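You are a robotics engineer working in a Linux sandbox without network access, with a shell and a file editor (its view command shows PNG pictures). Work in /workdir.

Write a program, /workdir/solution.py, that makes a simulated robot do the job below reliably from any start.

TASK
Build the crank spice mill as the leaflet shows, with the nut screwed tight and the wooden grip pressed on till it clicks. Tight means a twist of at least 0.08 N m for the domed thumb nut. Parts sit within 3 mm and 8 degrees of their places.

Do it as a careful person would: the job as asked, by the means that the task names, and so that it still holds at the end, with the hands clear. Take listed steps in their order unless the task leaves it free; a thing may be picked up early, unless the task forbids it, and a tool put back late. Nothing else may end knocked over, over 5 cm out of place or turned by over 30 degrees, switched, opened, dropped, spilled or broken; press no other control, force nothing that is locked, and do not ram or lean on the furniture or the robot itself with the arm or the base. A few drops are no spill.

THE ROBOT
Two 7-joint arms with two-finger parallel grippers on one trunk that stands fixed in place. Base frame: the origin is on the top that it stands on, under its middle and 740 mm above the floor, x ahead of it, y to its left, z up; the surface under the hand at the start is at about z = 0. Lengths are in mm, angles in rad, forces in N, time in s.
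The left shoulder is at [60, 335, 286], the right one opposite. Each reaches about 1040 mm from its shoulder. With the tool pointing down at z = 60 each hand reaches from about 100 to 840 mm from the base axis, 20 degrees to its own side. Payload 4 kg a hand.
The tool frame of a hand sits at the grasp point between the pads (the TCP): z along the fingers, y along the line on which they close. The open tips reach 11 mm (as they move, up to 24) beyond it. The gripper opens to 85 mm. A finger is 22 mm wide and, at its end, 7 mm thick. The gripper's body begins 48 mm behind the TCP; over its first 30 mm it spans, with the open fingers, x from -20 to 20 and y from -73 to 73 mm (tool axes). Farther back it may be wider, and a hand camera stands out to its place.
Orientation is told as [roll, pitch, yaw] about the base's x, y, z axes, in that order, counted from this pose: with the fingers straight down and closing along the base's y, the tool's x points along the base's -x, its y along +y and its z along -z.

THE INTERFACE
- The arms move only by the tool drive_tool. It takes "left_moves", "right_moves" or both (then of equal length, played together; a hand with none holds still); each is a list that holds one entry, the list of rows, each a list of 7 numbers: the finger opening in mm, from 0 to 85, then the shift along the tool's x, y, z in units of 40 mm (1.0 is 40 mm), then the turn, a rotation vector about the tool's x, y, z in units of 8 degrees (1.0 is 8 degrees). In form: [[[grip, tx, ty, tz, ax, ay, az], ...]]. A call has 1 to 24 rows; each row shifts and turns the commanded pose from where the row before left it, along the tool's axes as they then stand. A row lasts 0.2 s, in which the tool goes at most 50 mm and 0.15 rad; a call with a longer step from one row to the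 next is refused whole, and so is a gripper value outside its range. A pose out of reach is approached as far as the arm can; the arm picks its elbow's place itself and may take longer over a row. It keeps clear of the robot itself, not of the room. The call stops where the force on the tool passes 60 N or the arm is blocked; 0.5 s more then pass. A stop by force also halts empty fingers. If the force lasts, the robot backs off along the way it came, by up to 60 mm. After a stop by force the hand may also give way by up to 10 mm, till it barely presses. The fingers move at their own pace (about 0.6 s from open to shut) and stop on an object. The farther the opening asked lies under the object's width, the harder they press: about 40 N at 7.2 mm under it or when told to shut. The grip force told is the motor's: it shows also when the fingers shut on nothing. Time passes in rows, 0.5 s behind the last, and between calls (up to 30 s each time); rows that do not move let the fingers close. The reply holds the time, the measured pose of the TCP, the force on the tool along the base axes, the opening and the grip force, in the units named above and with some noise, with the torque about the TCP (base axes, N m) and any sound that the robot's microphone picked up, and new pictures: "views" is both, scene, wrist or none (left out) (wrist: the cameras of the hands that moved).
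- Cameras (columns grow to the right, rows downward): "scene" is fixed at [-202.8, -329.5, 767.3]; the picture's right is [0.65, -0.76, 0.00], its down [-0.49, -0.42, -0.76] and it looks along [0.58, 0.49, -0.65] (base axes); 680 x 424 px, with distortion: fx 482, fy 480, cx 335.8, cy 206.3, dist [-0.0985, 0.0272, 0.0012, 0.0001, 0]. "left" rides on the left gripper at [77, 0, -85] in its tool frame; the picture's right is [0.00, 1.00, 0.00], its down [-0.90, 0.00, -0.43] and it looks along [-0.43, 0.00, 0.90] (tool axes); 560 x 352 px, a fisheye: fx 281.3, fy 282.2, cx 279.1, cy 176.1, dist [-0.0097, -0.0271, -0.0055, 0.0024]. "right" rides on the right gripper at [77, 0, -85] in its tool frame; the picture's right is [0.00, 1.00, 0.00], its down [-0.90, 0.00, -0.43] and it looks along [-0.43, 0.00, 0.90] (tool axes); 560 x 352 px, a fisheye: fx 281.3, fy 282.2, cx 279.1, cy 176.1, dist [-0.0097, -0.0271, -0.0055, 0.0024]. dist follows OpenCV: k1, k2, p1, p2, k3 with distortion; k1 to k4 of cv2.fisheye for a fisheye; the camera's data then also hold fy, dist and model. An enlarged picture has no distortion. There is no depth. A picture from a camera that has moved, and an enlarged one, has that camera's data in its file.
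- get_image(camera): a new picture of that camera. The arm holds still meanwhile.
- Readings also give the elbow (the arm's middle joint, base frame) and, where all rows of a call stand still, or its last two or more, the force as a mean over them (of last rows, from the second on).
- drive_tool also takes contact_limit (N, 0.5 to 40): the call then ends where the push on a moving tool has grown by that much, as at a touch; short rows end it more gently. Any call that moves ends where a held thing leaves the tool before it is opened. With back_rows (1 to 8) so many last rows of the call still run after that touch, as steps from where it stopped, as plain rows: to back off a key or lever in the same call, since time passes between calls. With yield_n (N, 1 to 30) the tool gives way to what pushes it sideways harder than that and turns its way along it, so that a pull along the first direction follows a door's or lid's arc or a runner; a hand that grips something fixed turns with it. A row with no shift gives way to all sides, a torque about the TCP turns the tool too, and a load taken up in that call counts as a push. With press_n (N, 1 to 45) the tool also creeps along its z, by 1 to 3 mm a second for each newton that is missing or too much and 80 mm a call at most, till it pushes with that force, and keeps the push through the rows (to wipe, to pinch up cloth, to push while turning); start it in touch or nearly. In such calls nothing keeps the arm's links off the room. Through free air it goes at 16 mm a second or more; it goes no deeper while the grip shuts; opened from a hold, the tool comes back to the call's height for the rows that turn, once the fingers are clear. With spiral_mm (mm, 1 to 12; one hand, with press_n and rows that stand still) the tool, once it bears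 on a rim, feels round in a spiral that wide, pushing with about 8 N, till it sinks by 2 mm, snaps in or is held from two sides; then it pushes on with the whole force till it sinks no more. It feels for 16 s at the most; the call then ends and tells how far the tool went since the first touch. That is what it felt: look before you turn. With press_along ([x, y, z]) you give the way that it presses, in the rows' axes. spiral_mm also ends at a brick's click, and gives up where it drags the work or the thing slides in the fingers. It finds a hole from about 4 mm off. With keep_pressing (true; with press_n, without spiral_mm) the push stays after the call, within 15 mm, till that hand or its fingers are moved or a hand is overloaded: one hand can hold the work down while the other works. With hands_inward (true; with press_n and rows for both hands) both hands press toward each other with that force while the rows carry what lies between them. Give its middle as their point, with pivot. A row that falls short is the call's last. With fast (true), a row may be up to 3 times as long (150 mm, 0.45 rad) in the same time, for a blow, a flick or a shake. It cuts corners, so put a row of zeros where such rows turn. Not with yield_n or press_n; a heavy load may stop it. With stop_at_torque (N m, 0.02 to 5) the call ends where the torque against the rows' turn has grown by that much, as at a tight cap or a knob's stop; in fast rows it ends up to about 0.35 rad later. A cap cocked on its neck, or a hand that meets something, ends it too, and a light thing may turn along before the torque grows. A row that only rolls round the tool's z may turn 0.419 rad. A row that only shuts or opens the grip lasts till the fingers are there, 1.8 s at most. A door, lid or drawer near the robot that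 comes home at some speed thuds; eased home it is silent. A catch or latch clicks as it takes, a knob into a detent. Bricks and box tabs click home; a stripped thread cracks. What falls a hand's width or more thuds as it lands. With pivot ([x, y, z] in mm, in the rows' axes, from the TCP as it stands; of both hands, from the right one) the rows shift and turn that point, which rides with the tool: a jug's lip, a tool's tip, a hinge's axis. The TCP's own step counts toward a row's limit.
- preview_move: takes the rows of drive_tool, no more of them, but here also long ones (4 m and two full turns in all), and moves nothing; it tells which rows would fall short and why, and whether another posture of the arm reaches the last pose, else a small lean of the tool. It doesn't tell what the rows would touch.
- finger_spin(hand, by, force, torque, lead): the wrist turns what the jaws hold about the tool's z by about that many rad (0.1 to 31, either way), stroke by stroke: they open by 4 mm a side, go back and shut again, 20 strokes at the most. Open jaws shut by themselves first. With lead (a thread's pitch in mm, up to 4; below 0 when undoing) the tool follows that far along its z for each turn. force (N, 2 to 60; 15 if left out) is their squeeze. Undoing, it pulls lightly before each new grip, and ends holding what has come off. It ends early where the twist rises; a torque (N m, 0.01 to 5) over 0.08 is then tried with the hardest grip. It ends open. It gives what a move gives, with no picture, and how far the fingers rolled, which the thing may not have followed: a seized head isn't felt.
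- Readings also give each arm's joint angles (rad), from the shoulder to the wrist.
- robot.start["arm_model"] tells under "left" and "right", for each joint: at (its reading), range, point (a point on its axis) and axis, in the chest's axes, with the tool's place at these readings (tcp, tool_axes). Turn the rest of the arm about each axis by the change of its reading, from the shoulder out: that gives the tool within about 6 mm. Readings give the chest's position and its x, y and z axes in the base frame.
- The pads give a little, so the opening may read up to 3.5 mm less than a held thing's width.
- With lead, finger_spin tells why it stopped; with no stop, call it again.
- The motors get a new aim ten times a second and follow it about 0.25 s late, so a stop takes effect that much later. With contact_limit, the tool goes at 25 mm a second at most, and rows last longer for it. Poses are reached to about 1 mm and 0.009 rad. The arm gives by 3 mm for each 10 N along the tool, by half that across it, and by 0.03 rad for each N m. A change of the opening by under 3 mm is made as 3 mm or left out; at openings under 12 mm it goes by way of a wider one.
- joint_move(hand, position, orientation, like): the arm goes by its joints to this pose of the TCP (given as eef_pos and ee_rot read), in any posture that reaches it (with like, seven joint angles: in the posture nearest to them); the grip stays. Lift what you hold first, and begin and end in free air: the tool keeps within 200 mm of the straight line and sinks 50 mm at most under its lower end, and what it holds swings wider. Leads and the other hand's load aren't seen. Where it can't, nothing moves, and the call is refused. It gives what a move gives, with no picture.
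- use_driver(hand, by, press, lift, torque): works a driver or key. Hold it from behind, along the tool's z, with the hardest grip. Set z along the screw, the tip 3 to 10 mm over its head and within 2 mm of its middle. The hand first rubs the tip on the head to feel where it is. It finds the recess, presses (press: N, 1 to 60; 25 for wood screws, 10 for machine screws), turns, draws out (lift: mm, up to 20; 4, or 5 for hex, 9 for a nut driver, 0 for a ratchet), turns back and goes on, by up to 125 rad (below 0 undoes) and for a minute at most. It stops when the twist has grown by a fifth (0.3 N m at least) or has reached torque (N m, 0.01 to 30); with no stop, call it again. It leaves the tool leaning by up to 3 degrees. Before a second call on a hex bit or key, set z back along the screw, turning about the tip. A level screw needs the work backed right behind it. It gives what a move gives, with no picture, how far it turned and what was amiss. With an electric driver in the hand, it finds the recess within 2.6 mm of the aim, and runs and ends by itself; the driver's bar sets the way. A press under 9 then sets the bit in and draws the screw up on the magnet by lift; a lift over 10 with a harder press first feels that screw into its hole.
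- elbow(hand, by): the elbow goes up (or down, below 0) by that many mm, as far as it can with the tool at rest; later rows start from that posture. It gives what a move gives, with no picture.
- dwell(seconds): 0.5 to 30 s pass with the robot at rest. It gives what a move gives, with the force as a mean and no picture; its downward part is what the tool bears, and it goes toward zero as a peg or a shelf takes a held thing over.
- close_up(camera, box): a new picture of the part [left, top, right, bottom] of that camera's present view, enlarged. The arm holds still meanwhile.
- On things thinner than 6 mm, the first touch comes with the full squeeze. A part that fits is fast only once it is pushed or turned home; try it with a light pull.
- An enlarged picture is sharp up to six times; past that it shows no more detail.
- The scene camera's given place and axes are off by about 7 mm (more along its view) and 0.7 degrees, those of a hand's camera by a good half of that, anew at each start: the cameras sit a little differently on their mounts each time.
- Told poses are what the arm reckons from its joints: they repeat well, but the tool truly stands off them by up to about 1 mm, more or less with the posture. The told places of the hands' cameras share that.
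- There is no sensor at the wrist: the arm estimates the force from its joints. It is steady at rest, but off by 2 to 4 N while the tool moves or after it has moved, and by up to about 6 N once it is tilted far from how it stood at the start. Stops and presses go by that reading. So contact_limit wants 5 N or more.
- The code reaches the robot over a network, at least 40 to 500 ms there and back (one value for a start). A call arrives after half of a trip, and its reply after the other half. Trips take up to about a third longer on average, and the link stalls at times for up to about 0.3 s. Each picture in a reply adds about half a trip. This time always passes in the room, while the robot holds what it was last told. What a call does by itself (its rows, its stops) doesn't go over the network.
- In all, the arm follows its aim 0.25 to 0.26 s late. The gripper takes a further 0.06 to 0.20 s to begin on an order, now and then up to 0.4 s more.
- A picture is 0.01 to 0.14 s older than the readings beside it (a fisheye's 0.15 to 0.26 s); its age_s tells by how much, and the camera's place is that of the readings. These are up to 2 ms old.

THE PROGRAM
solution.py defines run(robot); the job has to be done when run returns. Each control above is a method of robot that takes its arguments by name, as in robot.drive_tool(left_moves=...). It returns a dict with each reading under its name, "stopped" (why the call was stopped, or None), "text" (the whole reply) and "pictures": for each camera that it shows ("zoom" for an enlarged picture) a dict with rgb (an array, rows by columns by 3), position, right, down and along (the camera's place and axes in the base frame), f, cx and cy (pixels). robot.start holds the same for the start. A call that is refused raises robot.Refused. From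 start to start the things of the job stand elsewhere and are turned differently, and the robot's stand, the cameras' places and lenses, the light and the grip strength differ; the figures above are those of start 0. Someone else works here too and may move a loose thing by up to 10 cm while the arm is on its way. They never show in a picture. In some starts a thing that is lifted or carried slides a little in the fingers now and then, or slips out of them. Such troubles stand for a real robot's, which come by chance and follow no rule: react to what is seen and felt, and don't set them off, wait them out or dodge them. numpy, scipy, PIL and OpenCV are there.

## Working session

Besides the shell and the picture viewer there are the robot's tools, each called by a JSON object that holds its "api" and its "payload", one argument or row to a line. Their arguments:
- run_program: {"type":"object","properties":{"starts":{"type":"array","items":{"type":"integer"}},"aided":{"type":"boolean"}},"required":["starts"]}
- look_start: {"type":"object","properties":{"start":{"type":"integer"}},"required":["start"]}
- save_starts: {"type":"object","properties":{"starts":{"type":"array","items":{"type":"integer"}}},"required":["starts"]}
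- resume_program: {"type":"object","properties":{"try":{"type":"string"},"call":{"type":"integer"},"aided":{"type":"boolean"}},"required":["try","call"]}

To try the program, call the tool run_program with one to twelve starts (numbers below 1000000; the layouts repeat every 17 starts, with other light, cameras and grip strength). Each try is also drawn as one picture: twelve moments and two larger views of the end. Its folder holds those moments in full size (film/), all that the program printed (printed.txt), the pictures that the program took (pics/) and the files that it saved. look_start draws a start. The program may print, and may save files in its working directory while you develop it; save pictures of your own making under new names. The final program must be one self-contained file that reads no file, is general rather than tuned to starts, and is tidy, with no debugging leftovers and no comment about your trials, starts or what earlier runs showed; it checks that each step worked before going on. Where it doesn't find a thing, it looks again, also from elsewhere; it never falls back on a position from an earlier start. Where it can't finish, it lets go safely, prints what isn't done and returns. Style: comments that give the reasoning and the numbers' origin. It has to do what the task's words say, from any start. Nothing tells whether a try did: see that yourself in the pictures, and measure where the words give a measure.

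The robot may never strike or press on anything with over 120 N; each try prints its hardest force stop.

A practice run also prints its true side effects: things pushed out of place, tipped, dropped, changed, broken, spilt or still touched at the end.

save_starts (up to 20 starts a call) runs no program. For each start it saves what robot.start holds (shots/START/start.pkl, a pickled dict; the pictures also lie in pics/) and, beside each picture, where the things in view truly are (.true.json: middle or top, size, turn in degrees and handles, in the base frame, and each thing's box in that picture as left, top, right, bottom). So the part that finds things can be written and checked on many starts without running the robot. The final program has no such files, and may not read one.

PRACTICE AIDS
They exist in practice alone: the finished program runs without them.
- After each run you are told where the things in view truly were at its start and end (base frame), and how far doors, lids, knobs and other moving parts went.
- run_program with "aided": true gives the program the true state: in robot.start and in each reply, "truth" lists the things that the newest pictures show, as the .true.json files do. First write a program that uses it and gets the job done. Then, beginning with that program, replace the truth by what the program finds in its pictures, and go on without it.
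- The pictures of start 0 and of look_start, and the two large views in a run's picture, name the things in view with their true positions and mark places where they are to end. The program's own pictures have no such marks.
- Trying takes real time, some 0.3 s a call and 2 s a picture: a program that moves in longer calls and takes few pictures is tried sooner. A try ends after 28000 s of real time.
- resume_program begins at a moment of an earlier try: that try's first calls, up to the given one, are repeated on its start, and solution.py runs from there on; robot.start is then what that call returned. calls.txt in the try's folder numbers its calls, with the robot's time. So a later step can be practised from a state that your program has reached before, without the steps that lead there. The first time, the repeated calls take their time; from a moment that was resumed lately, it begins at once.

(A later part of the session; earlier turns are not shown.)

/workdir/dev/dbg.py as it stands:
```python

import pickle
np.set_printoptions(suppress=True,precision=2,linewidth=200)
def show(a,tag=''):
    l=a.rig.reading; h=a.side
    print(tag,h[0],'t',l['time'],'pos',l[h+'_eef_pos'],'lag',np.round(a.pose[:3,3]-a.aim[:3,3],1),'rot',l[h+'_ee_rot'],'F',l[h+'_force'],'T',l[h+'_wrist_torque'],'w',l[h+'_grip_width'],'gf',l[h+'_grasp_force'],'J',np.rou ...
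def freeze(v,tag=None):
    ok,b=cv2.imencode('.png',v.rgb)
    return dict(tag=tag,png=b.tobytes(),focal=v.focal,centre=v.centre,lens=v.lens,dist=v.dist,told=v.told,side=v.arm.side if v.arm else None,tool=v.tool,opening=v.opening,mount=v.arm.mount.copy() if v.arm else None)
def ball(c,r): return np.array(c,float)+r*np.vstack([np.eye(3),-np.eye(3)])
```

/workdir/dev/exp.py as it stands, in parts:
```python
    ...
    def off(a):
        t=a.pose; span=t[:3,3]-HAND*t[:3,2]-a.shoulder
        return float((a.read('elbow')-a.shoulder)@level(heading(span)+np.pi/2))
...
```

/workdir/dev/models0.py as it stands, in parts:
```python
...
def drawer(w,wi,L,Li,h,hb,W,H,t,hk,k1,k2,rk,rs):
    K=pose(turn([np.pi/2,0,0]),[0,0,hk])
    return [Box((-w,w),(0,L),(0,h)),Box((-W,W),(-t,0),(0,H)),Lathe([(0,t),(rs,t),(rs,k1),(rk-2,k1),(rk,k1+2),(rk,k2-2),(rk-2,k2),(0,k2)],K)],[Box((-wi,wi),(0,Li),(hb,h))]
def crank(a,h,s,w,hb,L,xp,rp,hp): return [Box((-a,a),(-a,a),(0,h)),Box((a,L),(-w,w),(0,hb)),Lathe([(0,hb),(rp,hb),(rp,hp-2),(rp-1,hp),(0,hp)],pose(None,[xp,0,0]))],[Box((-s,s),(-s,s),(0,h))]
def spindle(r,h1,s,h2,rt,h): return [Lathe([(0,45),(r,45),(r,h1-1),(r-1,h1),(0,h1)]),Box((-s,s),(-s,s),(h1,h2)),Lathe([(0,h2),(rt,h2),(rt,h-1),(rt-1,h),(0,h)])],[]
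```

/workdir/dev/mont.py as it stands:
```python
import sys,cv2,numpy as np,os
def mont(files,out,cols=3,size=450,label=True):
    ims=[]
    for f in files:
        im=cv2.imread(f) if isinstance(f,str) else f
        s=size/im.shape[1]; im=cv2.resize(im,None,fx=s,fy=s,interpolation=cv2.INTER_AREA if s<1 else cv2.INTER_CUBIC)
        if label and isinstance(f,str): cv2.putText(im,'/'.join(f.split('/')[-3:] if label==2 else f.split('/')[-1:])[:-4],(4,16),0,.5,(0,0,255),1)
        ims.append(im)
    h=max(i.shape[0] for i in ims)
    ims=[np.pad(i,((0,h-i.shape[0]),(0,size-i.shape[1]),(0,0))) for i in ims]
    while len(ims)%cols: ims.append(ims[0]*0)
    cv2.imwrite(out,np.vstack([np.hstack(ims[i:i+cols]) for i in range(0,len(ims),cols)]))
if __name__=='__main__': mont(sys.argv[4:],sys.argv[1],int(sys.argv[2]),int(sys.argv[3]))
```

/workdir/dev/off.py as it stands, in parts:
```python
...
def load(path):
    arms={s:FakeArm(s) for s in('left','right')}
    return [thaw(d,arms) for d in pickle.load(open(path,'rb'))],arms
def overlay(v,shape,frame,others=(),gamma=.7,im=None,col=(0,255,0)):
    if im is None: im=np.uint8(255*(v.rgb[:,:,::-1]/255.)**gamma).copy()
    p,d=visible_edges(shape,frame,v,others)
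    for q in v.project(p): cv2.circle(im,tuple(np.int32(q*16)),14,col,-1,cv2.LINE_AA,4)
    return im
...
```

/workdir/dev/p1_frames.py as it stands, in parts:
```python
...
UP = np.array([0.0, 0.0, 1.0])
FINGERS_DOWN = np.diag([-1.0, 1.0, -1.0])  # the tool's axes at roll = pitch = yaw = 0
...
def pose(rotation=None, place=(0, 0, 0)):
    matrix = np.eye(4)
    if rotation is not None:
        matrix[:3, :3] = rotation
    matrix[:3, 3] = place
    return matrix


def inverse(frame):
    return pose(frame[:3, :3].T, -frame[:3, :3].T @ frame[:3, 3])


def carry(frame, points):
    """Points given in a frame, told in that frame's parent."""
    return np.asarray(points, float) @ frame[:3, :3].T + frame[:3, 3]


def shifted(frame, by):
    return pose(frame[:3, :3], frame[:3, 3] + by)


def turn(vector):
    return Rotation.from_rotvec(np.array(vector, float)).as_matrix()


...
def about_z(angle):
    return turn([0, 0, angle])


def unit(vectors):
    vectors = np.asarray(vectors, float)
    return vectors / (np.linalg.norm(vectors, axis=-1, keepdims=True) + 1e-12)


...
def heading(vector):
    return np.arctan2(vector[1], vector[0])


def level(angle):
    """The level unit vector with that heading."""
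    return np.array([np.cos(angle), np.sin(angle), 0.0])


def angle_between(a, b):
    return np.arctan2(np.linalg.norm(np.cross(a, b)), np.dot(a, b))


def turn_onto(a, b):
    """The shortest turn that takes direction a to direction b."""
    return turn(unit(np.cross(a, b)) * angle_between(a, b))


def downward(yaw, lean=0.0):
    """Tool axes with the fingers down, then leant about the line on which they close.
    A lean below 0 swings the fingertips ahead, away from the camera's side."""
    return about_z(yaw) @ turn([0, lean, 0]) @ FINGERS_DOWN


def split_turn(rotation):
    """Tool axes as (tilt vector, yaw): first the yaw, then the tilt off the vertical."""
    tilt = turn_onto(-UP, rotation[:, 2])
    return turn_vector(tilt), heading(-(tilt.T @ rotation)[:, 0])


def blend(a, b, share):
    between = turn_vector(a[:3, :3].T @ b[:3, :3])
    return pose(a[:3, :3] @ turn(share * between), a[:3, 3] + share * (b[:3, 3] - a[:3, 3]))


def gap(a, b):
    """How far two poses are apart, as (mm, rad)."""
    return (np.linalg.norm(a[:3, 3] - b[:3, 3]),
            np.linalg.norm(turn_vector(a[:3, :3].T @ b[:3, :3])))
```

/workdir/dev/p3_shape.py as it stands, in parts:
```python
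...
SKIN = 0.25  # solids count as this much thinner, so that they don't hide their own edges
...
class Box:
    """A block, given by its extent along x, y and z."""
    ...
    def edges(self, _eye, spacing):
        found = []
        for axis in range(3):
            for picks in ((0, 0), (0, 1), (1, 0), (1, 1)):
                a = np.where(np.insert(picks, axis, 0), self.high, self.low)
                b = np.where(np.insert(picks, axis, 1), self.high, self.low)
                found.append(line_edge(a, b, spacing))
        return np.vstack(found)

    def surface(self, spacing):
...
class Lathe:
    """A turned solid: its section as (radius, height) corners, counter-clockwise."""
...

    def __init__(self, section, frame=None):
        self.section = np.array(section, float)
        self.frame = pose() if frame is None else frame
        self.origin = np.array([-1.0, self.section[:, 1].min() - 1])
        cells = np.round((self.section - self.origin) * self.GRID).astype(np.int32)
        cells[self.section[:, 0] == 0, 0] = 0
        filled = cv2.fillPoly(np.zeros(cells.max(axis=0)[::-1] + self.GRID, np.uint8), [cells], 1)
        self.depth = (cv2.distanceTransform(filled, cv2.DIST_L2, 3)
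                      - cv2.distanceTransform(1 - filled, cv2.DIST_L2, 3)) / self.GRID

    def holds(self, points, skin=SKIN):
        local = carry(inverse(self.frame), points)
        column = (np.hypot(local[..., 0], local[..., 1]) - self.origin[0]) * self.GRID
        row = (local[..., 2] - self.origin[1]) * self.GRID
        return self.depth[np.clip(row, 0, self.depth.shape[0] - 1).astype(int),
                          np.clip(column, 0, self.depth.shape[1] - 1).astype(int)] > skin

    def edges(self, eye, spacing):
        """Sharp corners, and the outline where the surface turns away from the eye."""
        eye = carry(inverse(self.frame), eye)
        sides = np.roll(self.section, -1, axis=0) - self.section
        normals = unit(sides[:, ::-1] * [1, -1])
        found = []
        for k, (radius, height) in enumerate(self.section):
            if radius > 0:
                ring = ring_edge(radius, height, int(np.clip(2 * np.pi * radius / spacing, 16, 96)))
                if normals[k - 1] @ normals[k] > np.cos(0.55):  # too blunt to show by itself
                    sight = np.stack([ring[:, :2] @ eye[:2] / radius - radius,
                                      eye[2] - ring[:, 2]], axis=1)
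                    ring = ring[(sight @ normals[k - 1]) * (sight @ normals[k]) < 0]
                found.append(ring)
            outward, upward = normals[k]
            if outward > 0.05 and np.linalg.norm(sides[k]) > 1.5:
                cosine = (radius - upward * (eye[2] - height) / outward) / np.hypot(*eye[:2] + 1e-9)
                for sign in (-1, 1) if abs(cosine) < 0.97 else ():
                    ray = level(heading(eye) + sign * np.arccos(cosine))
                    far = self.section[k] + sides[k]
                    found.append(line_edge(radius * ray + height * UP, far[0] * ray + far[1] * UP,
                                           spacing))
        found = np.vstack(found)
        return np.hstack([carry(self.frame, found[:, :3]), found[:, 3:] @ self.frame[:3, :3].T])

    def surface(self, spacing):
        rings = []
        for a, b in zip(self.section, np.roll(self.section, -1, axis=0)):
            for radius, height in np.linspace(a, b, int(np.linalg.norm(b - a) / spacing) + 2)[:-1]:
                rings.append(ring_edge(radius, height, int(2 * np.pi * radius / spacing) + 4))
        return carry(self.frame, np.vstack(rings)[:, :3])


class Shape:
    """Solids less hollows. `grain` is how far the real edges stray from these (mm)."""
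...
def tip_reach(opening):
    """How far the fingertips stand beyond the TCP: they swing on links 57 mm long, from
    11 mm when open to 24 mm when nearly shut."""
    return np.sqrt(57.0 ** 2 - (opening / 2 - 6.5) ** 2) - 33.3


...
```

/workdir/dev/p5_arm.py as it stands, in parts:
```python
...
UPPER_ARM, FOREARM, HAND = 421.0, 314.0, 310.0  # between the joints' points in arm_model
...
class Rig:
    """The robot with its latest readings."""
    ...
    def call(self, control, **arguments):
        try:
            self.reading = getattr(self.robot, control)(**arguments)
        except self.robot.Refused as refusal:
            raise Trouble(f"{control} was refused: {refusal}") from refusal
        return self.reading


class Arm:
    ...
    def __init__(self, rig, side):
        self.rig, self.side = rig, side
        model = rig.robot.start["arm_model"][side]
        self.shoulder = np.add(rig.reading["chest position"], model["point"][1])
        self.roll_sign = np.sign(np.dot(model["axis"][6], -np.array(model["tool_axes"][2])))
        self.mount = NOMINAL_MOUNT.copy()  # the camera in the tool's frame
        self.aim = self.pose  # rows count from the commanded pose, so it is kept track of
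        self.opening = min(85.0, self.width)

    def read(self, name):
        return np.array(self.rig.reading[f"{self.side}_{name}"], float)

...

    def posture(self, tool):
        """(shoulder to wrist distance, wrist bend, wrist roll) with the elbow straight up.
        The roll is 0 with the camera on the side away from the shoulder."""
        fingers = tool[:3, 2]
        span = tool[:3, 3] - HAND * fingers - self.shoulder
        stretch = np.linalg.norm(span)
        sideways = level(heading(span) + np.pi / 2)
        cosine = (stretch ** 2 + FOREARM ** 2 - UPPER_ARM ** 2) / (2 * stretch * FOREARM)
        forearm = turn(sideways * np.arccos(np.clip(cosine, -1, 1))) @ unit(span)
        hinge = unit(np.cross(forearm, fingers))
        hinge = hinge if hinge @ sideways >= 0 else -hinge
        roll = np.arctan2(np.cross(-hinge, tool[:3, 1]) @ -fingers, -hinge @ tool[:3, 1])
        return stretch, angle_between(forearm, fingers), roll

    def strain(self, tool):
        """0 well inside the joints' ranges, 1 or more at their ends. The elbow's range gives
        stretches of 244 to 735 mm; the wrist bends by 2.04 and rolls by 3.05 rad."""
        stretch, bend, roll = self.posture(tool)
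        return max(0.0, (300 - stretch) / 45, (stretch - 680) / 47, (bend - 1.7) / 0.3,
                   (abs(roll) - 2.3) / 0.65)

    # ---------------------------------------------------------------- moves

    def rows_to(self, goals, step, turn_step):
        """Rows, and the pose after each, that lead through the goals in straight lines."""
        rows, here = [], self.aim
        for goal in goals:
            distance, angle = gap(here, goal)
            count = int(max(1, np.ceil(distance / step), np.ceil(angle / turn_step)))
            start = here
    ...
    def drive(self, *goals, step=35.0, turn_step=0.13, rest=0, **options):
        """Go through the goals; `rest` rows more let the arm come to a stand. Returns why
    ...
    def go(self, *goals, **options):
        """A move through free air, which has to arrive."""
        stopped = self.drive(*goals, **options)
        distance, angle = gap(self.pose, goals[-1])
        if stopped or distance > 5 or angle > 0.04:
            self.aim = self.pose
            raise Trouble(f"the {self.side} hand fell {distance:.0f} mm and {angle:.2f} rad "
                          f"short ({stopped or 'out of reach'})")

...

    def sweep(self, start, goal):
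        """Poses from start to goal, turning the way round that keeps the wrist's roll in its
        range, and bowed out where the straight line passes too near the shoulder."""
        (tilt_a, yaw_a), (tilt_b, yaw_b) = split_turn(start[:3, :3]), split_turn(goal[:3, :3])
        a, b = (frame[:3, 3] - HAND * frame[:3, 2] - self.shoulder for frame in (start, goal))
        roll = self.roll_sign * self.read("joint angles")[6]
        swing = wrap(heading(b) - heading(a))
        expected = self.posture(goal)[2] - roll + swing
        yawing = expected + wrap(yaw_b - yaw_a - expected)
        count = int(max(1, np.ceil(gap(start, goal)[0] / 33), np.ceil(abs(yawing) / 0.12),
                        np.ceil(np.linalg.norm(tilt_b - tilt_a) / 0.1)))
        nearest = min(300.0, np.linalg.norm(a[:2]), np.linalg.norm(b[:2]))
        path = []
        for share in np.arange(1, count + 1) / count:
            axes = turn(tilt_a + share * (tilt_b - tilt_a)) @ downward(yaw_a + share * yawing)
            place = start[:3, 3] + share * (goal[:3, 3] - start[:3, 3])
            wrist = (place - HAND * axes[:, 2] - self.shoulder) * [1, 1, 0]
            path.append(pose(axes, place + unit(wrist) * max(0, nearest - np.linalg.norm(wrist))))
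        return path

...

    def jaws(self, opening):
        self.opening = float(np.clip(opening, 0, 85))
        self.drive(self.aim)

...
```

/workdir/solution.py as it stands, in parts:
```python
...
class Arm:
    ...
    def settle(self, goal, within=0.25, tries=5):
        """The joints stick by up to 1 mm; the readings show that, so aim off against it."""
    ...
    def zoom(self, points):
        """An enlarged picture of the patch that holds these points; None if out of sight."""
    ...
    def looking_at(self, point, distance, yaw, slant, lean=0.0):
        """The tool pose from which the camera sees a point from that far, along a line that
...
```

View /tmp/a.png

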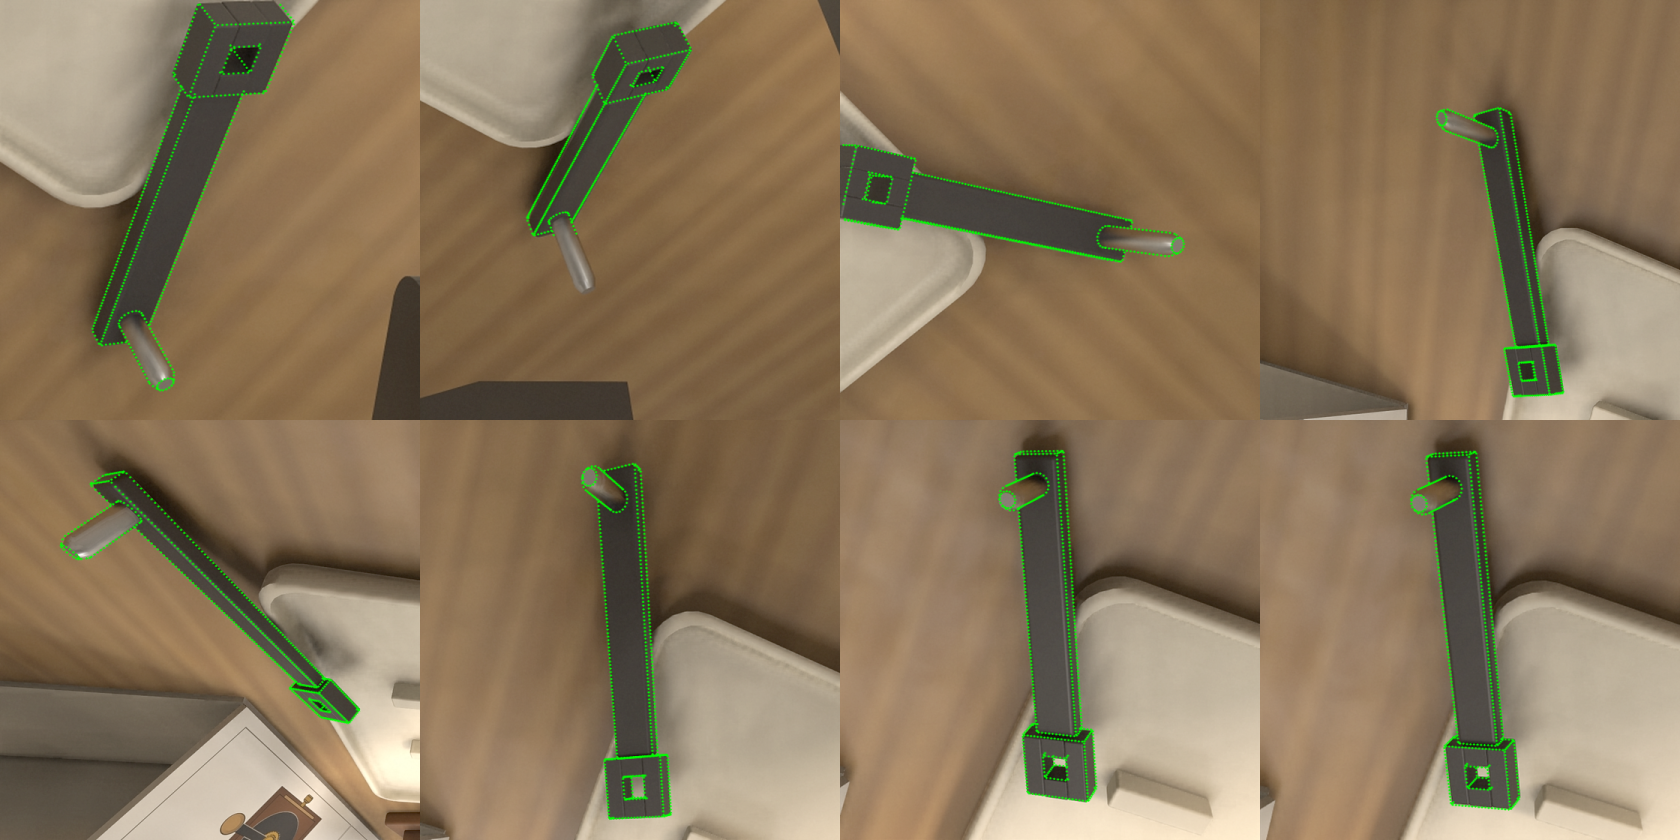

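View /tmp/b.png

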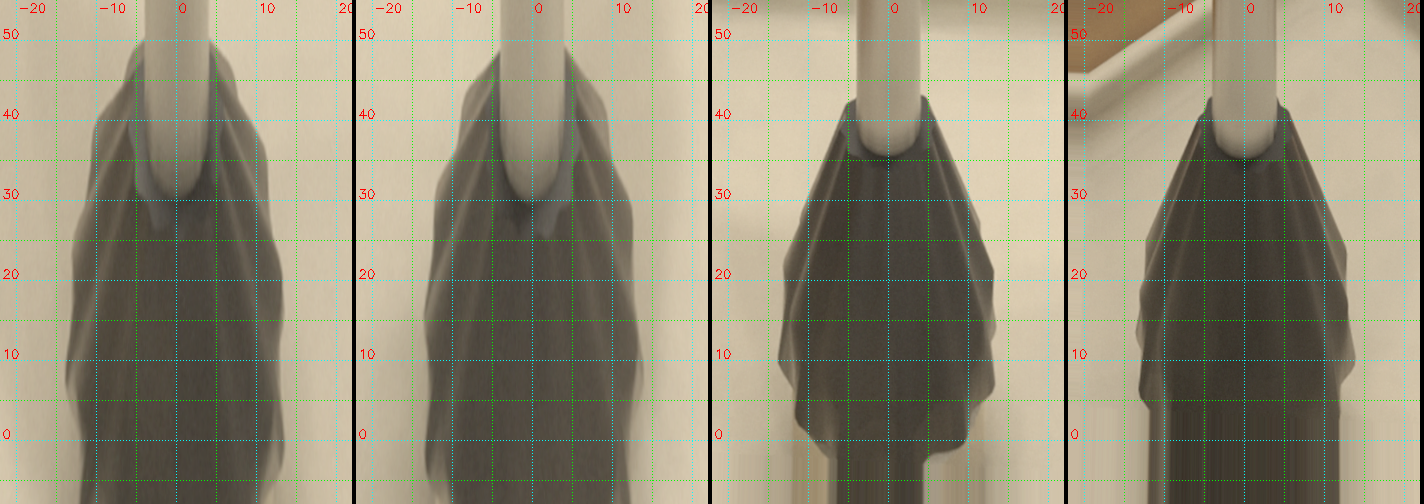

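```bash
cd /workdir; python3 - <<'E'
import re
s=open('dev/p5_arm.py').read()
a=s.index('    def posture(self, tool):'); b=s.index('    # ---------------------------------------------------------------- moves')
s=s[:a]+'''    def posture(self, tool):
        """The joint angles for a tool pose with the elbow straight up, as the right arm
        counts them, and the distance from shoulder to wrist. The last angle, the roll, is 0
        with the camera on the side away from the shoulder."""
        fingers = tool[:3, 2]
        span = tool[:3, 3] - HAND * fingers - self.shoulder
        stretch = np.linalg.norm(span)
        at_wrist, at_shoulder = (
            np.arccos(np.clip((stretch ** 2 + a ** 2 - b ** 2) / (2 * stretch * a), -1, 1))
            for a, b in ((FOREARM, UPPER_ARM), (UPPER_ARM, FOREARM)))
        sideways = level(heading(span) + np.pi / 2)
        forearm = turn(sideways * at_wrist) @ unit(span)
        hinge = unit(np.cross(forearm, fingers))
        hinge = hinge if hinge @ sideways >= 0 else -hinge
        return np.array([heading(span), angle_between(UP, span) - at_shoulder, 0.0,
                         at_wrist + at_shoulder, angle_about(-forearm, sideways, hinge),
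                         angle_about(hinge, forearm, fingers),
                         angle_about(-fingers, -hinge, tool[:3, 1])]), stretch

    def strain(self, tool):
        """0 well inside the joints' ranges, 1 or more at their ends. The elbow's range gives
        stretches of 244 to 735 mm; the wrist bends by 2.04 and rolls by 3.05 rad."""
        joints, stretch = self.posture(tool)
        return max(0.0, (310 - stretch) / 55, (stretch - 670) / 57, (abs(joints[5]) - 1.6) / 0.4,
                   (abs(joints[6]) - 2.2) / 0.75)

'''+s[b:]
a=s.index('    def sweep(self, start, goal):'); b=s.index('    def jaws(self, opening):')
s=s[:a]+'''    def swing(self, goal):
        """Go by the joints and arrive with the elbow straight up. Long moves by rows would let
        the elbow wander sideways, toward the walls."""
        like = self.posture(goal)[0] * self.mirror
        angles = Rotation.from_matrix(goal[:3, :3] @ FINGERS_DOWN).as_euler("xyz")
        stopped = self.rig.call("joint_move", hand=self.side, position=goal[:3, 3].tolist(),
                                orientation=angles.tolist(), like=like.tolist())["stopped"]
        self.aim = goal
        self.arrived(goal, stopped)

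    def travel(self, goal, height=0.0):
        """Up to that height (or the higher end's), across, and down to the goal."""
        height = max(height, self.aim[2, 3], goal[2, 3])
        start = shifted(self.aim, UP * (height - self.aim[2, 3]))
        above = shifted(goal, UP * (height - goal[2, 3]))
        change = self.posture(above)[0] * self.mirror - self.read("joint angles")
        if np.abs(change).max() < 0.5:
            self.go(start, above, goal, rest=2)
            return
        if gap(self.aim, start)[0] > 1:
            self.go(start)
        self.swing(above)
        if gap(above, goal)[0] > 1:
            self.go(goal, rest=2)

'''+s[b:]
s=s.replace('''        stopped = self.drive(*goals, **options)
        distance, angle = gap(self.pose, goals[-1])
''','''        self.arrived(goals[-1], self.drive(*goals, **options))

    def arrived(self, goal, stopped):
        distance, angle = gap(self.pose, goal)
''')
s=s.replace('''        self.roll_sign = np.sign(np.dot(model["axis"][6], -np.array(model["tool_axes"][2])))
''','''        # The left arm's turning joints count the other way round.
        self.mirror = np.where(np.arange(7) % 2, 1.0, np.sign(model["axis"][0][2]))
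''')
open('dev/p5_arm.py','w').write(s)
s=open('dev/p1_frames.py').read()
s=s.replace('''def turn_onto(a, b):''','''def angle_about(axis, a, b):
    """The signed angle from direction a to direction b, both square to the axis."""
    return np.arctan2(np.cross(a, b) @ axis, np.dot(a, b))


def turn_onto(a, b):''')
a=s.index('def split_turn'); b=s.index('def blend')
s=s[:a]+s[b:]
open('dev/p1_frames.py','w').write(s)
E
cat > /tmp/t.py <<'E'
exec(open('/workdir/dev/off.py').read())
st=pickle.load(open('shots/1/start.pkl','rb'))
rig=Rig(types.SimpleNamespace(start=st))
def fk(m,q):
    T=pose()
    for p,a,at,x in zip(m['point'],m['axis'],m['at'],q):
        R=turn(unit(a)*(x-at)); T=T@pose(R,np.array(p)-R@p)
    return shifted(T@pose(np.array(m['tool_axes']).T,m['tcp']),st['chest position'])
rng=np.random.default_rng(0)
for a in rig.arms:
    m=st['arm_model'][a.side]; print(a.shoulder,m['point'][:2],a.mirror)
    for k in range(6):
        g=pose(turn(rng.normal(size=3)*.5)@downward(rng.uniform(-3,3)),[400,rng.uniform(-200,200),150])
        q,s=a.posture(g); print(q,s,gap(fk(m,q*a.mirror),g))
E
python3 /tmp/t.py
```

```text
[ 62.4 334.8 286. ] [[60.0, 330.0, -128.3], [62.4, 334.8, 0.0]] [-1.  1. -1.  1. -1.  1. -1.]
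[-0.63  0.41  0.    1.92 -0.12  0.82  1.27] 431.71275411423755 (np.float64(6.688514018430213), np.float64(0.000166456313239773))
[-0.3   0.8   0.    1.4   0.17  1.59 -2.14] 565.4869176999257 (np.float64(6.636690636605285), np.float64(0.00014149579308676168))
[-0.41  0.48  0.    1.83  0.36  0.93 -0.65] 457.18455787150907 (np.float64(6.55209080016296), np.float64(0.0001330367046977224))
[-0.76  0.41  0.    2.05  0.44  0.26  2.13] 391.359535201718 (np.float64(6.527960511707673), np.float64(0.00014258461384325998))
[-0.52  0.93  0.    1.14  0.27  1.71 -2.14] 622.1746190740081 (np.float64(6.670551432560728), np.float64(0.0001466290030538653))
[-0.86  0.35  0.    2.1  -0.57  0.48 -1.16] 378.51477852590506 (np.float64(6.7350313354316445), np.float64(0.00019484155070469134))
[  64.7 -327.4  286. ] [[60.0, -330.0, -128.3], [64.7, -327.4, 0.0]] [1. 1. 1. 1. 1. 1. 1.]
[ 1.    0.81  0.    1.28  0.34  1.46 -3.01] 593.8629440761082 (np.float64(5.9451601295555605), np.float64(0.00014243566508411173))
[ 0.75  0.31  0.    2.17  0.34  0.32 -1.66] 356.04474371108824 (np.float64(5.93708124900882), np.float64(0.00016666589335102378))
[0.83 1.19 0.   0.75 0.22 2.14 2.09] 685.1141652874246 (np.float64(5.514997908786548), np.float64(0.00013923595249465583))
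[ 0.88  1.44  0.    0.   -0.15  2.4   0.71] 775.4812250434646 (np.float64(44.964649517532294), np.float64(0.00014728382739825126))
[ 0.92  0.32  0.    2.39 -1.31 -0.37  0.96] 287.99582271625684 (np.float64(5.885780554998383), np.float64(0.0001959373854863773))
[ 0.24  0.47  0.    1.85 -0.24  1.04  1.78] 451.91467792098166 (np.float64(4.882527346220441), np.float64(0.00016331900947574963))
```

```bash
cd /workdir; python3 - <<'E'
s=open('dev/p5_arm.py').read()
s=s.replace('''self.shoulder = np.add(rig.reading["chest position"], model["point"][1])''','''self.shoulder = np.add(rig.reading["chest position"], [*model["point"][0][:2], 0])''')
open('dev/p5_arm.py','w').write(s)
s=open('dev/p3_shape.py').read()
s=s.replace('''    def __init__(self, section, frame=None):
        self.section = np.array(section, float)
        self.frame = pose() if frame is None else frame
''','''    def __init__(self, section):
        self.section = np.array(section, float)
''')
s=s.replace('''        local = carry(inverse(self.frame), points)
        column = (np.hypot(local[..., 0], local[..., 1]) - self.origin[0]) * self.GRID
        row = (local[..., 2] - self.origin[1]) * self.GRID
''','''        column = (np.hypot(points[..., 0], points[..., 1]) - self.origin[0]) * self.GRID
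        row = (points[..., 2] - self.origin[1]) * self.GRID
''')
s=s.replace('''        eye = carry(inverse(self.frame), eye)
        sides = np.roll''','''        sides = np.roll''')
s=s.replace('''        found = np.vstack(found)
        return np.hstack([carry(self.frame, found[:, :3]), found[:, 3:] @ self.frame[:3, :3].T])
''','''        return np.vstack(found)
''')
s=s.replace('''        return carry(self.frame, np.vstack(rings)[:, :3])

''','''        return np.vstack(rings)[:, :3]


class Placed:
    """A solid that is shifted or turned within its shape."""

    def __init__(self, solid, place, rotation=None):
        self.solid, self.frame = solid, pose(rotation, place)

    def holds(self, points, skin=SKIN):
        return self.solid.holds(carry(inverse(self.frame), points), skin)

    def edges(self, eye, spacing):
        found = self.solid.edges(carry(inverse(self.frame), eye), spacing)
        return np.hstack([carry(self.frame, found[:, :3]), found[:, 3:] @ self.frame[:3, :3].T])

    def surface(self, spacing):
        return carry(self.frame, self.solid.surface(spacing))

''')
open('dev/p3_shape.py','w').write(s)
s=open('dev/models0.py').read()
s=s.replace('''Lathe([(0,hb),(rp,hb),(rp,hp-2),(rp-1,hp),(0,hp)],pose(None,[xp,0,0]))''','''Placed(Lathe([(0,hb),(rp,hb),(rp,hp-2),(rp-1,hp),(0,hp)]),[xp,0,0])''')
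s=s.replace('''Lathe([(0,t),(rs,t),(rs,k1),(rk-2,k1),(rk,k1+2),(rk,k2-2),(rk-2,k2),(0,k2)],K)''','''Placed(Lathe([(0,t),(rs,t),(rs,k1),(rk-2,k1),(rk,k1+2),(rk,k2-2),(rk-2,k2),(0,k2)]),K[:3,3],K[:3,:3])''')
open('dev/models0.py','w').write(s)
E
cat > dev/p6_parts.py <<'E'


# ======================================================================================
# The things on the bench. All sizes were measured in enlarged pictures. A thing's frame
# stands in the middle of its foot, with z up.
# ======================================================================================

def square(half, low, high):
    return Box((-half, half), (-half, half), (low, high))


def rod(radius, low, high, chamfer=0.0):
    top = [(radius, high - chamfer), (radius - chamfer, high)] if chamfer else [(radius, high)]
    return Lathe([(0, low), (radius, low), *top, (0, high)])


def washer(radius, height):
    """A part that slides on the 8 mm shaft: a 9 mm hole and chamfers of 1 mm."""
    return Lathe([(4.5, 1), (5.5, 0), (radius - 1, 0), (radius, 1), (radius, height - 1),
                  (radius - 1, height), (5.5, height), (4.5, height - 1)])


def tray(width, rim):
    return Shape([Box((-width / 2, width / 2), (-150, 150), (0, rim))],
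                 [Box((5 - width / 2, width / 2 - 5), (-145, 145), (TRAY_FLOOR, rim))],
                 spacing=8.0, grain=1.0)


TRAY_FLOOR = 4.0
KNOB = Lathe([(0, 7.6), (3.7, 7.6), (3.7, 16), (6, 16), (7.8, 18), (7.8, 24), (6, 26), (0, 26)])
SHAPES = {
    # The drawer's opening is on the body's -y side.
    "body": Shape([square(62, 0, 12), square(50, 12, 76), square(54, 76, 86)],
                  [rod(20.4, 76, 86), Box((-40, 40), (-50, 40), (12, 47.4)), square(40, 47.4, 76)],
                  spacing=3.0),
    # The drawer's frame stands at the back face of its front plate; it slides in along y.
    "drawer": Shape([Box((-39, 39), (0, 86), (0, 31.4)), Box((-43.8, 43.8), (-7.6, 0), (0, 38.8)),
                     Placed(KNOB, [0, 0, 20], turn([np.pi / 2, 0, 0]))],
                    [Box((-35.2, 35.2), (0, 82), (4, 31.4))], spacing=3.0, grain=0.3),
    "ring burr": Shape([Lathe([(15, 0), (19.8, 0), (19.8, 18), (26, 18), (26, 29.2), (25.2, 30),
                               (15.8, 30), (15, 29.2)])]),
    "spindle": Shape([rod(3, 0, 10), Lathe([(0, 10), (13.3, 10), (13.3, 18), (5.5, 39), (0, 39)]),
                      rod(4, 39, 125.5, 1), square(2.95, 125.5, 135.8), rod(2.5, 135.8, 146.6, 1)]),
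    "hopper": Shape([Lathe([(27, 0), (29.8, 0), (29.8, 11.5), (46, 39.5), (46, 49.2), (45.2, 50),
                            (43.7, 50), (43.7, 40), (27, 12)])], spacing=3.0),
    "cover": Shape([Lathe([(4.5, 0), (42, 0), (42, 6), (46, 6), (46, 8), (12, 14.2), (12, 25.2),
                           (11.2, 26), (5.3, 26), (4.5, 25.2)])], spacing=3.0),
    "collar": Shape([washer(9, 12)], spacing=1.0),
    "setting ring": Shape([washer(17.6, 10)], spacing=1.5, grain=0.25),
    # The crank's frame stands under its eye, with x toward the pin.
    "crank": Shape([square(9, 0, 8), Box((9, 86), (-6, 6), (0.5, 5.5)),
                    Placed(rod(3, 5.5, 24.4, 1), [78, 0, 0])], [square(3.3, 0, 8)], spacing=1.5),
    "nut": Shape([Lathe([(0, 0), (11.6, 0), (11.6, 11.5), (11.1, 12.5), (9, 17.3), (5, 20), (0, 20)])],
                 spacing=1.0, grain=0.25),
    "grip": Shape([Lathe([(0, 0), (8.8, 0), (13, 8.4), (14, 19.4), (13.1, 26.4), (8, 32), (0, 33)])],
                  spacing=1.5, grain=0.25),
    "burr tray": tray(230, 16),
    "crank tray": tray(200, 13),
    # The leaflet's frame stands under the middle of its lower edge; it leans back along y.
    "leaflet": Shape([Placed(Box((-210, 210), (0, 3), (0, 297)), [0, 0, 0], turn([-0.47, 0, 0]))],
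                     spacing=10.0, grain=1.5),
}
E
cat > /tmp/t.py <<'E'
exec(open('/workdir/dev/off.py').read())
V,arms=load('runs/005_start0/D.pkl'); M,G=pickle.load(open('/tmp/G.pkl','rb'))
for s in arms: arms[s].mount=M[s]
W=[v for v in V if v.tag=='wide']
Fr={'burr tray':pose(about_z(np.radians(-94)),[349,441,0]),'crank tray':pose(about_z(np.radians(-94)),[338,-29,0]),'leaflet':pose(about_z(np.radians(-90)),[528,164,0])}
ims=[]
for i in (0,40,43,49,52,55,69,77,85):
    im=None
    for n,F in Fr.items(): im=overlay(V[i],SHAPES[n],F,im=im)
    ims.append(im)
mont(ims,'/tmp/a.png',3,560)
E
python3 /tmp/t.py
```

```text
(no output)
```

View /tmp/a.png

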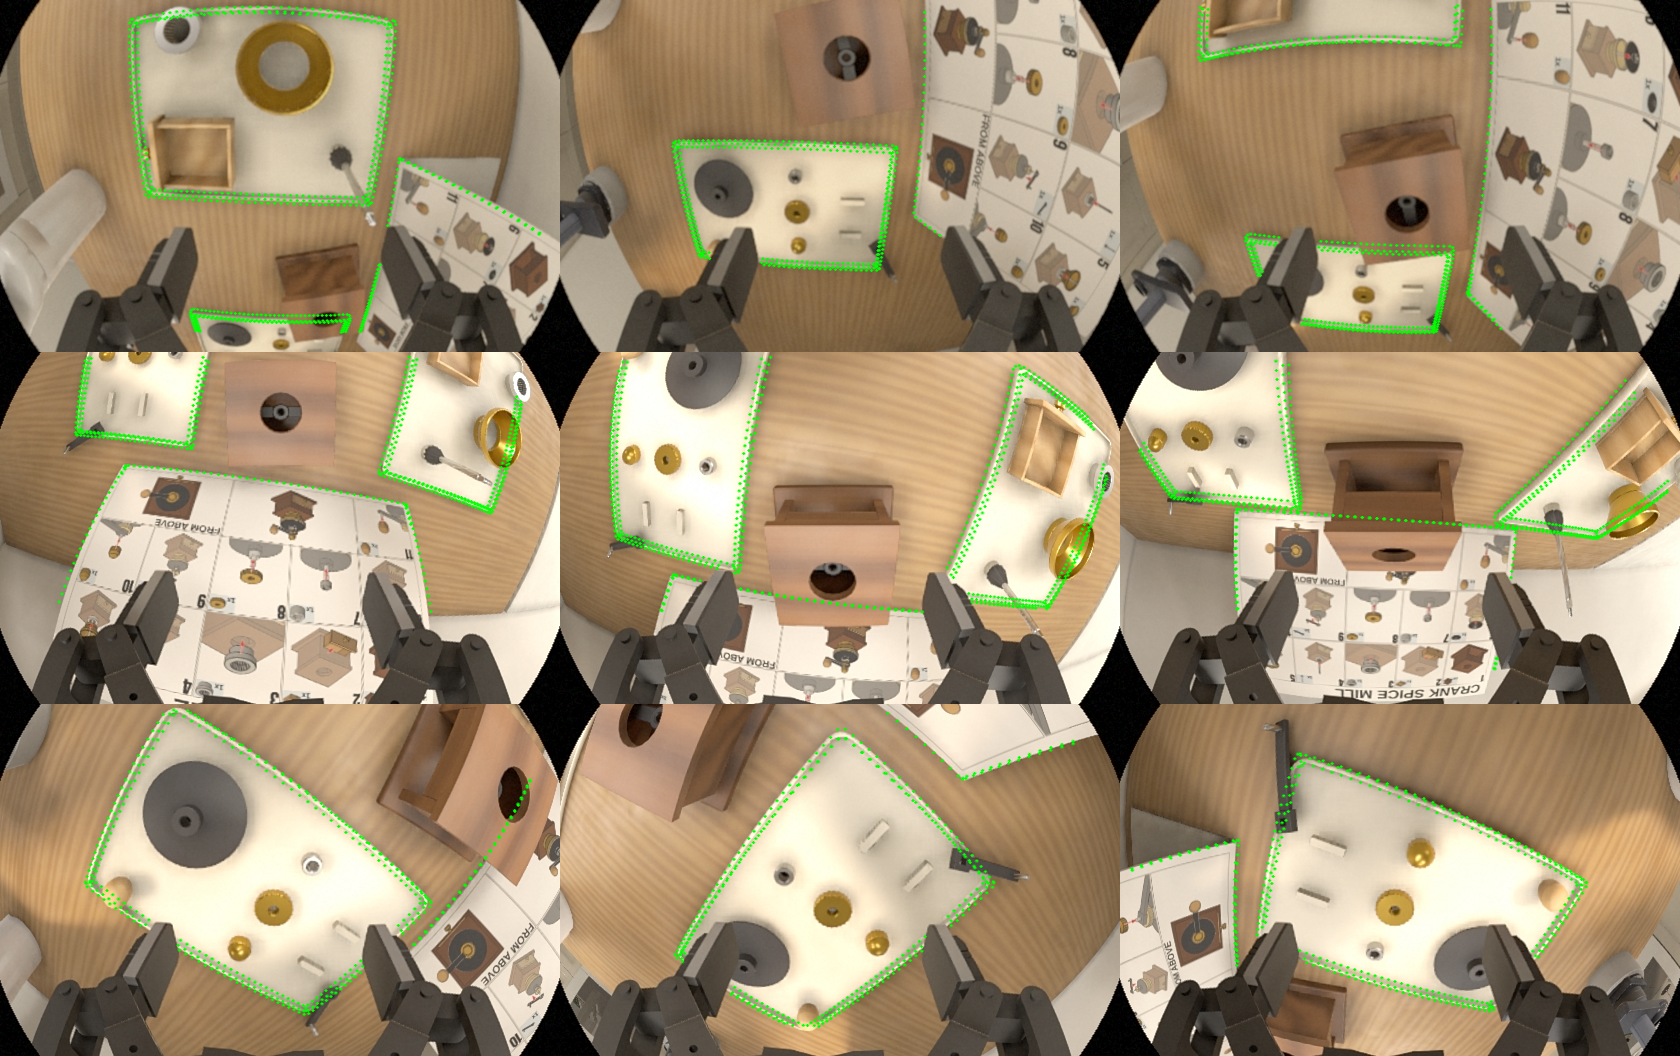

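```bash
cd /workdir; cat > dev/x0.py <<'E'

M0={'left': [[-0.00664, -0.9023, -0.43115, 78.91759], [0.99997, -0.00383, -0.00737, -4.02634], [0.005, -0.43119, 0.9023, -84.57169], [0.0, 0.0, 0.0, 1.0]], 'right': [[0.00492, -0.90446, -0.42663, 75.29078], [0.99999, 0.00414, 0.00277, 3.80689], [-0.00074, -0.42664, 0.90447, -86.34743], [0.0, 0.0, 0.0, 1.0]]}
D=[]
def desc(F): return f"{F[:3,3]} {np.degrees(Rotation.from_matrix(F[:3,:3]).as_euler('xyz'))}"
def keep(v,tag):
    if v is not None:
        D.append(freeze(v,tag)); pickle.dump(D,open('D.pkl','wb'))
    return v
def setup(robot):
    if 'arm_model' not in robot.start:
        robot.start['arm_model']={s:dict(point=[[60,330*k,0]],axis=[[0,0,-k]]) for s,k in(('left',1),('right',-1))}
    if not all(s in robot.start.get('pictures',{}) for s in('left','right')):
        robot.start['pictures']={s:robot.get_image(camera=s)['pictures'][s] for s in('left','right')}
    rig=Rig(robot)
    for a in rig.arms: a.mount=pose(Rotation.from_matrix(np.array(M0[a.side])[:3,:3]).as_matrix(),np.array(M0[a.side])[:3,3])
    return rig
def measure(a,name,F,yaw,free,slants=(.05,.5),d=220,h=200,shape=None,others=(),doubt=2):
    sh=shape or SHAPES[name]; c=carry(F,sh.middle); V=[]
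    for k,sl in enumerate(slants):
        a.travel(a.looking_at(c,d,yaw,sl),h if k==0 else 0); V.append(keep(a.zoom(ball(c,sh.reach+8)),name))
    f=fit(sh,F,V,free,doubt,others); print('measure',name,desc(f.frame),f.shares); return f.frame
def inhand(a,name,G,free=(0,1),shape=None):
    sh=shape or SHAPES[name]; F=a.pose@G; v=keep(a.zoom(ball(carry(F,sh.middle),sh.reach+4)),'held '+name)
    f=fit(sh,F,[v],free,1.5,axes=a.pose[:3,:3]); G2=inverse(a.pose)@f.frame
    print('inhand',name,desc(inverse(G)@G2),f.shares); return G2
def watch(a,c,r,tag): keep(a.zoom(ball(c,r)),tag)
def truth(rig,*names):
    for t in rig.robot.get_image(camera='right')['truth']:
        if any(n in t['name'] for n in names): print('   truth',t['name'],t['centre'],t['yaw'],t['tilt'],t['foot_top_z'])
def take(a,tool,opening,tag,up=60,squeeze=0):
    a.jaws(opening); a.travel(shifted(tool,UP*up)); a.go(shifted(tool,UP*12),rest=1); a.settle(shifted(tool,UP*12))
    print(a.drive(shifted(a.aim,-UP*12),step=4,contact_limit=8,rest=1)); a.settle(tool); show(a,tag+' down')
    a.jaws(squeeze); show(a,tag+' shut')
def lower(a,by,tag,step=1.5,limit=6):
    r=a.drive(shifted(a.aim,-UP*by),step=step,contact_limit=limit,rest=2); show(a,tag); return r
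E
cat > dev/exp.py <<'E'
def run(robot):
    rig=setup(robot); L,R=rig.left,rig.right
    rz=lambda d:about_z(np.radians(d))
    B=measure(L,'body',pose(rz(-81),[433,171,0]),-1.0,SLIDE+SWIVEL+LIFT,d=270)
    c=B[:3,3]
    R.travel(R.looking_at(c+UP*90,330,1.2,1.3,-.9),250); show(R,'watcher')
    # drawer
    F=measure(L,'drawer',pose(rz(-94),[266,397,4])@pose(None,[0,-30,0]),np.pi-.07,SLIDE+SWIVEL+LIFT,d=240)
    g=pose(downward(-np.pi/2),[0,15,8+tip_reach(78)])
    take(L,F@g,85,'drawer',up=50,squeeze=70); G=inverse(L.pose)@F
    L.go(shifted(L.aim,UP*60),rest=1); G=inhand(L,'drawer',G,(0,1,2,3,4,5))
    at=lambda y,z:B@pose(None,[0,y,z])@inverse(G)
    L.travel(at(-50-86-8,14),130); L.settle(at(-50-86-8,14)); show(L,'before'); watch(R,c+[-70,0,40],110,'w')
    print(L.drive(at(-95,14),step=3,contact_limit=6,rest=1)); show(L,'in'); watch(R,c+[-70,0,40],110,'w')
    lower(L,1.5,'set'); L.jaws(85); L.go(shifted(L.aim,UP*60)); L.jaws(0); truth(rig,'drawer','body')
    p=lambda y:B@pose(downward(-np.pi/2),[0,y,24+23.5])
    L.travel(p(-95-26-11-10)); print(L.drive(p(-50-26-11+1),step=3,contact_limit=6,rest=2)); show(L,'pushed'); print(L.rig.reading['text'][-300:]); watch(R,c+[-70,0,40],110,'w')
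    L.go(p(-100)); L.go(shifted(L.aim,UP*100)); truth(rig,'drawer','body'); L.jaws(70)
    # ring
    B=measure(L,'body',B,-1.8,SLIDE+SWIVEL+LIFT,d=270)
    F=measure(L,'ring burr',pose(None,[274,537,4]),-1.8,SLIDE+LIFT)
    take(L,F@pose(downward(-1.8),[0,0,20.5+tip_reach(52)]),66,'ring'); G=inverse(L.pose)@F
    L.go(shifted(L.aim,UP*60),rest=1); G=inhand(L,'ring burr',G)
    goal=pose(None,B[:3,3]+UP*90)@inverse(G)
    L.travel(goal,170); L.settle(goal); G=inhand(L,'ring burr',G); watch(R,c+UP*110,70,'w')
    lower(L,23,'ring in'); watch(R,c+UP*110,70,'w'); L.jaws(62); L.go(shifted(L.aim,UP*80)); truth(rig,'burr','body')
    # spindle
    F=measure(L,'spindle',pose(rz(-94),[445,384,5]),np.radians(-94),SLIDE+SWIVEL+TILT,slants=(.35,.6),d=280,h=220)
    take(L,F@pose(downward(0),[0,0,127+tip_reach(6)]),24,'spindle',up=40); G=inverse(L.pose)@F
    L.go(shifted(L.aim,UP*30),step=10,rest=1); show(L,'lifted'); G=inhand(L,'spindle',G,(0,1,3,4))
    goal=pose(rz(-81),B[:3,3]+UP*104)@inverse(G)
    L.travel(goal); L.settle(goal); G=inhand(L,'spindle',G,(0,1,3,4)); watch(R,c+UP*120,30,'stub'); watch(R,c+UP*260,80,'w')
    lower(L,40,'spindle mid',step=3); lower(L,18,'spindle in',step=1); print('foot',(L.pose@G)[:3,3]); watch(R,c+UP*150,90,'w')
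    L.jaws(20); L.go(shifted(L.aim,UP*50),rest=1); truth(rig,'burr','body'); watch(R,c+UP*150,90,'w')
    F=measure(L,'hopper',pose(None,[383,489,4]),-1.8,SLIDE+LIFT,d=250,h=250); show(L,'end')
E
cat > dev/mk.sh <<'E'
cd /workdir; cat dev/p[0-9]*_*.py dev/dbg.py dev/x0.py dev/exp.py > solution.py; python3 -c "import ast;ast.parse(open('solution.py').read())"
E
sh dev/mk.sh
```

```text
(no output)
```

{"api": "run_program", "payload": {
  "starts": [0],
  "aided": true
}}

```text
start 0: the program crashed; ended at 2 s after 1 calls; force stops 0; side effects: none; picture: runs/007_start0/film.png
truly, at the start (base frame, mm): mill body middle [433.0, 171.0, 43.0], turned -81.0 degrees; grounds drawer middle [266.0, 397.0, 24.0], turned -94.0 degrees; ring burr middle [274.0, 537.0, 19.0], turned 164.0 degrees; burr spindle middle [445.0, 384.0, 78.0], turned -94.0 degrees; brass hopper middle [383.0, 489.0, 29.0], turned -94.0 degrees; hopper cover middle [260.0, 6.0, 17.0], turned -94.0 degrees; spacer collar middle [367.0, 25.0, 10.0], turned -94.0 degrees; setting ring middle [363.0, -30.0, 9.0], turned -94.0 degrees; crank arm middle [490.0, -120.0, 22.0], turned -68.0 degrees; domed thumb nut middle [360.0, -88.0, 14.0], turned -94.0 degrees; crank grip middle [226.0, -95.0, 21.0], turned -46.0 degrees; crank tray middle [338.0, -29.0, 7.0], turned -94.0 degrees; burr tray middle [349.0, 441.0, 8.0], turned -94.0 degrees; leaflet middle [624.0, 164.0, 133.0], turned -90.0 degrees
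truly, at the end (base frame, mm): mill body middle [433.0, 171.0, 43.0], turned -81.0 degrees; grounds drawer middle [266.0, 397.0, 24.0], turned -94.0 degrees; ring burr middle [274.0, 537.0, 19.0], turned 164.0 degrees; burr spindle middle [445.0, 384.0, 78.0], turned -94.0 degrees; brass hopper middle [383.0, 489.0, 29.0], turned -94.0 degrees; hopper cover middle [260.0, 6.0, 17.0], turned -94.0 degrees; spacer collar middle [367.0, 25.0, 10.0], turned -94.0 degrees; setting ring middle [363.0, -30.0, 9.0], turned -94.0 degrees; crank arm middle [490.0, -120.0, 22.0], turned -68.0 degrees; domed thumb nut middle [360.0, -88.0, 14.0], turned -94.0 degrees; crank grip middle [226.0, -95.0, 21.0], turned -46.0 degrees; crank tray middle [338.0, -29.0, 7.0], turned -94.0 degrees; leaflet middle [624.0, 164.0, 133.0], turned -90.0 degrees; burr tray middle [349.0, 441.0, 8.0], turned -94.0 degrees
Traceback (most recent call last):
  File "solution.py", line 777, in run
    B=measure(L,'body',pose(rz(-81),[433,171,0]),-1.0,SLIDE+SWIVEL+LIFT,d=270)
  File "solution.py", line 758, in measure
    a.travel(a.looking_at(c,d,yaw,sl),h if k==0 else 0); V.append(keep(a.zoom(ball(c,sh.reach+8)),name))
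    ~~~~~~~~^^^^^^^^^^^^^^^^^^^^^^^^^^^^^^^^^^^^^^^^^^^
  File "solution.py", line 633, in travel
    self.swing(above)
    ~~~~~~~~~~^^^^^^^
  File "solution.py", line 620, in swing
    self.arrived(goal, stopped)
    ~~~~~~~~~~~~^^^^^^^^^^^^^^^
  File "solution.py", line 598, in arrived
    raise Trouble(f"the {self.side} hand fell {distance:.0f} mm and {angle:.2f} rad "
<run_path>.Trouble: the left hand fell 259 mm and 0.68 rad short (stopped (left hand): the arm was blocked (hand on something outside); the commanded pose is now the measured one)
```

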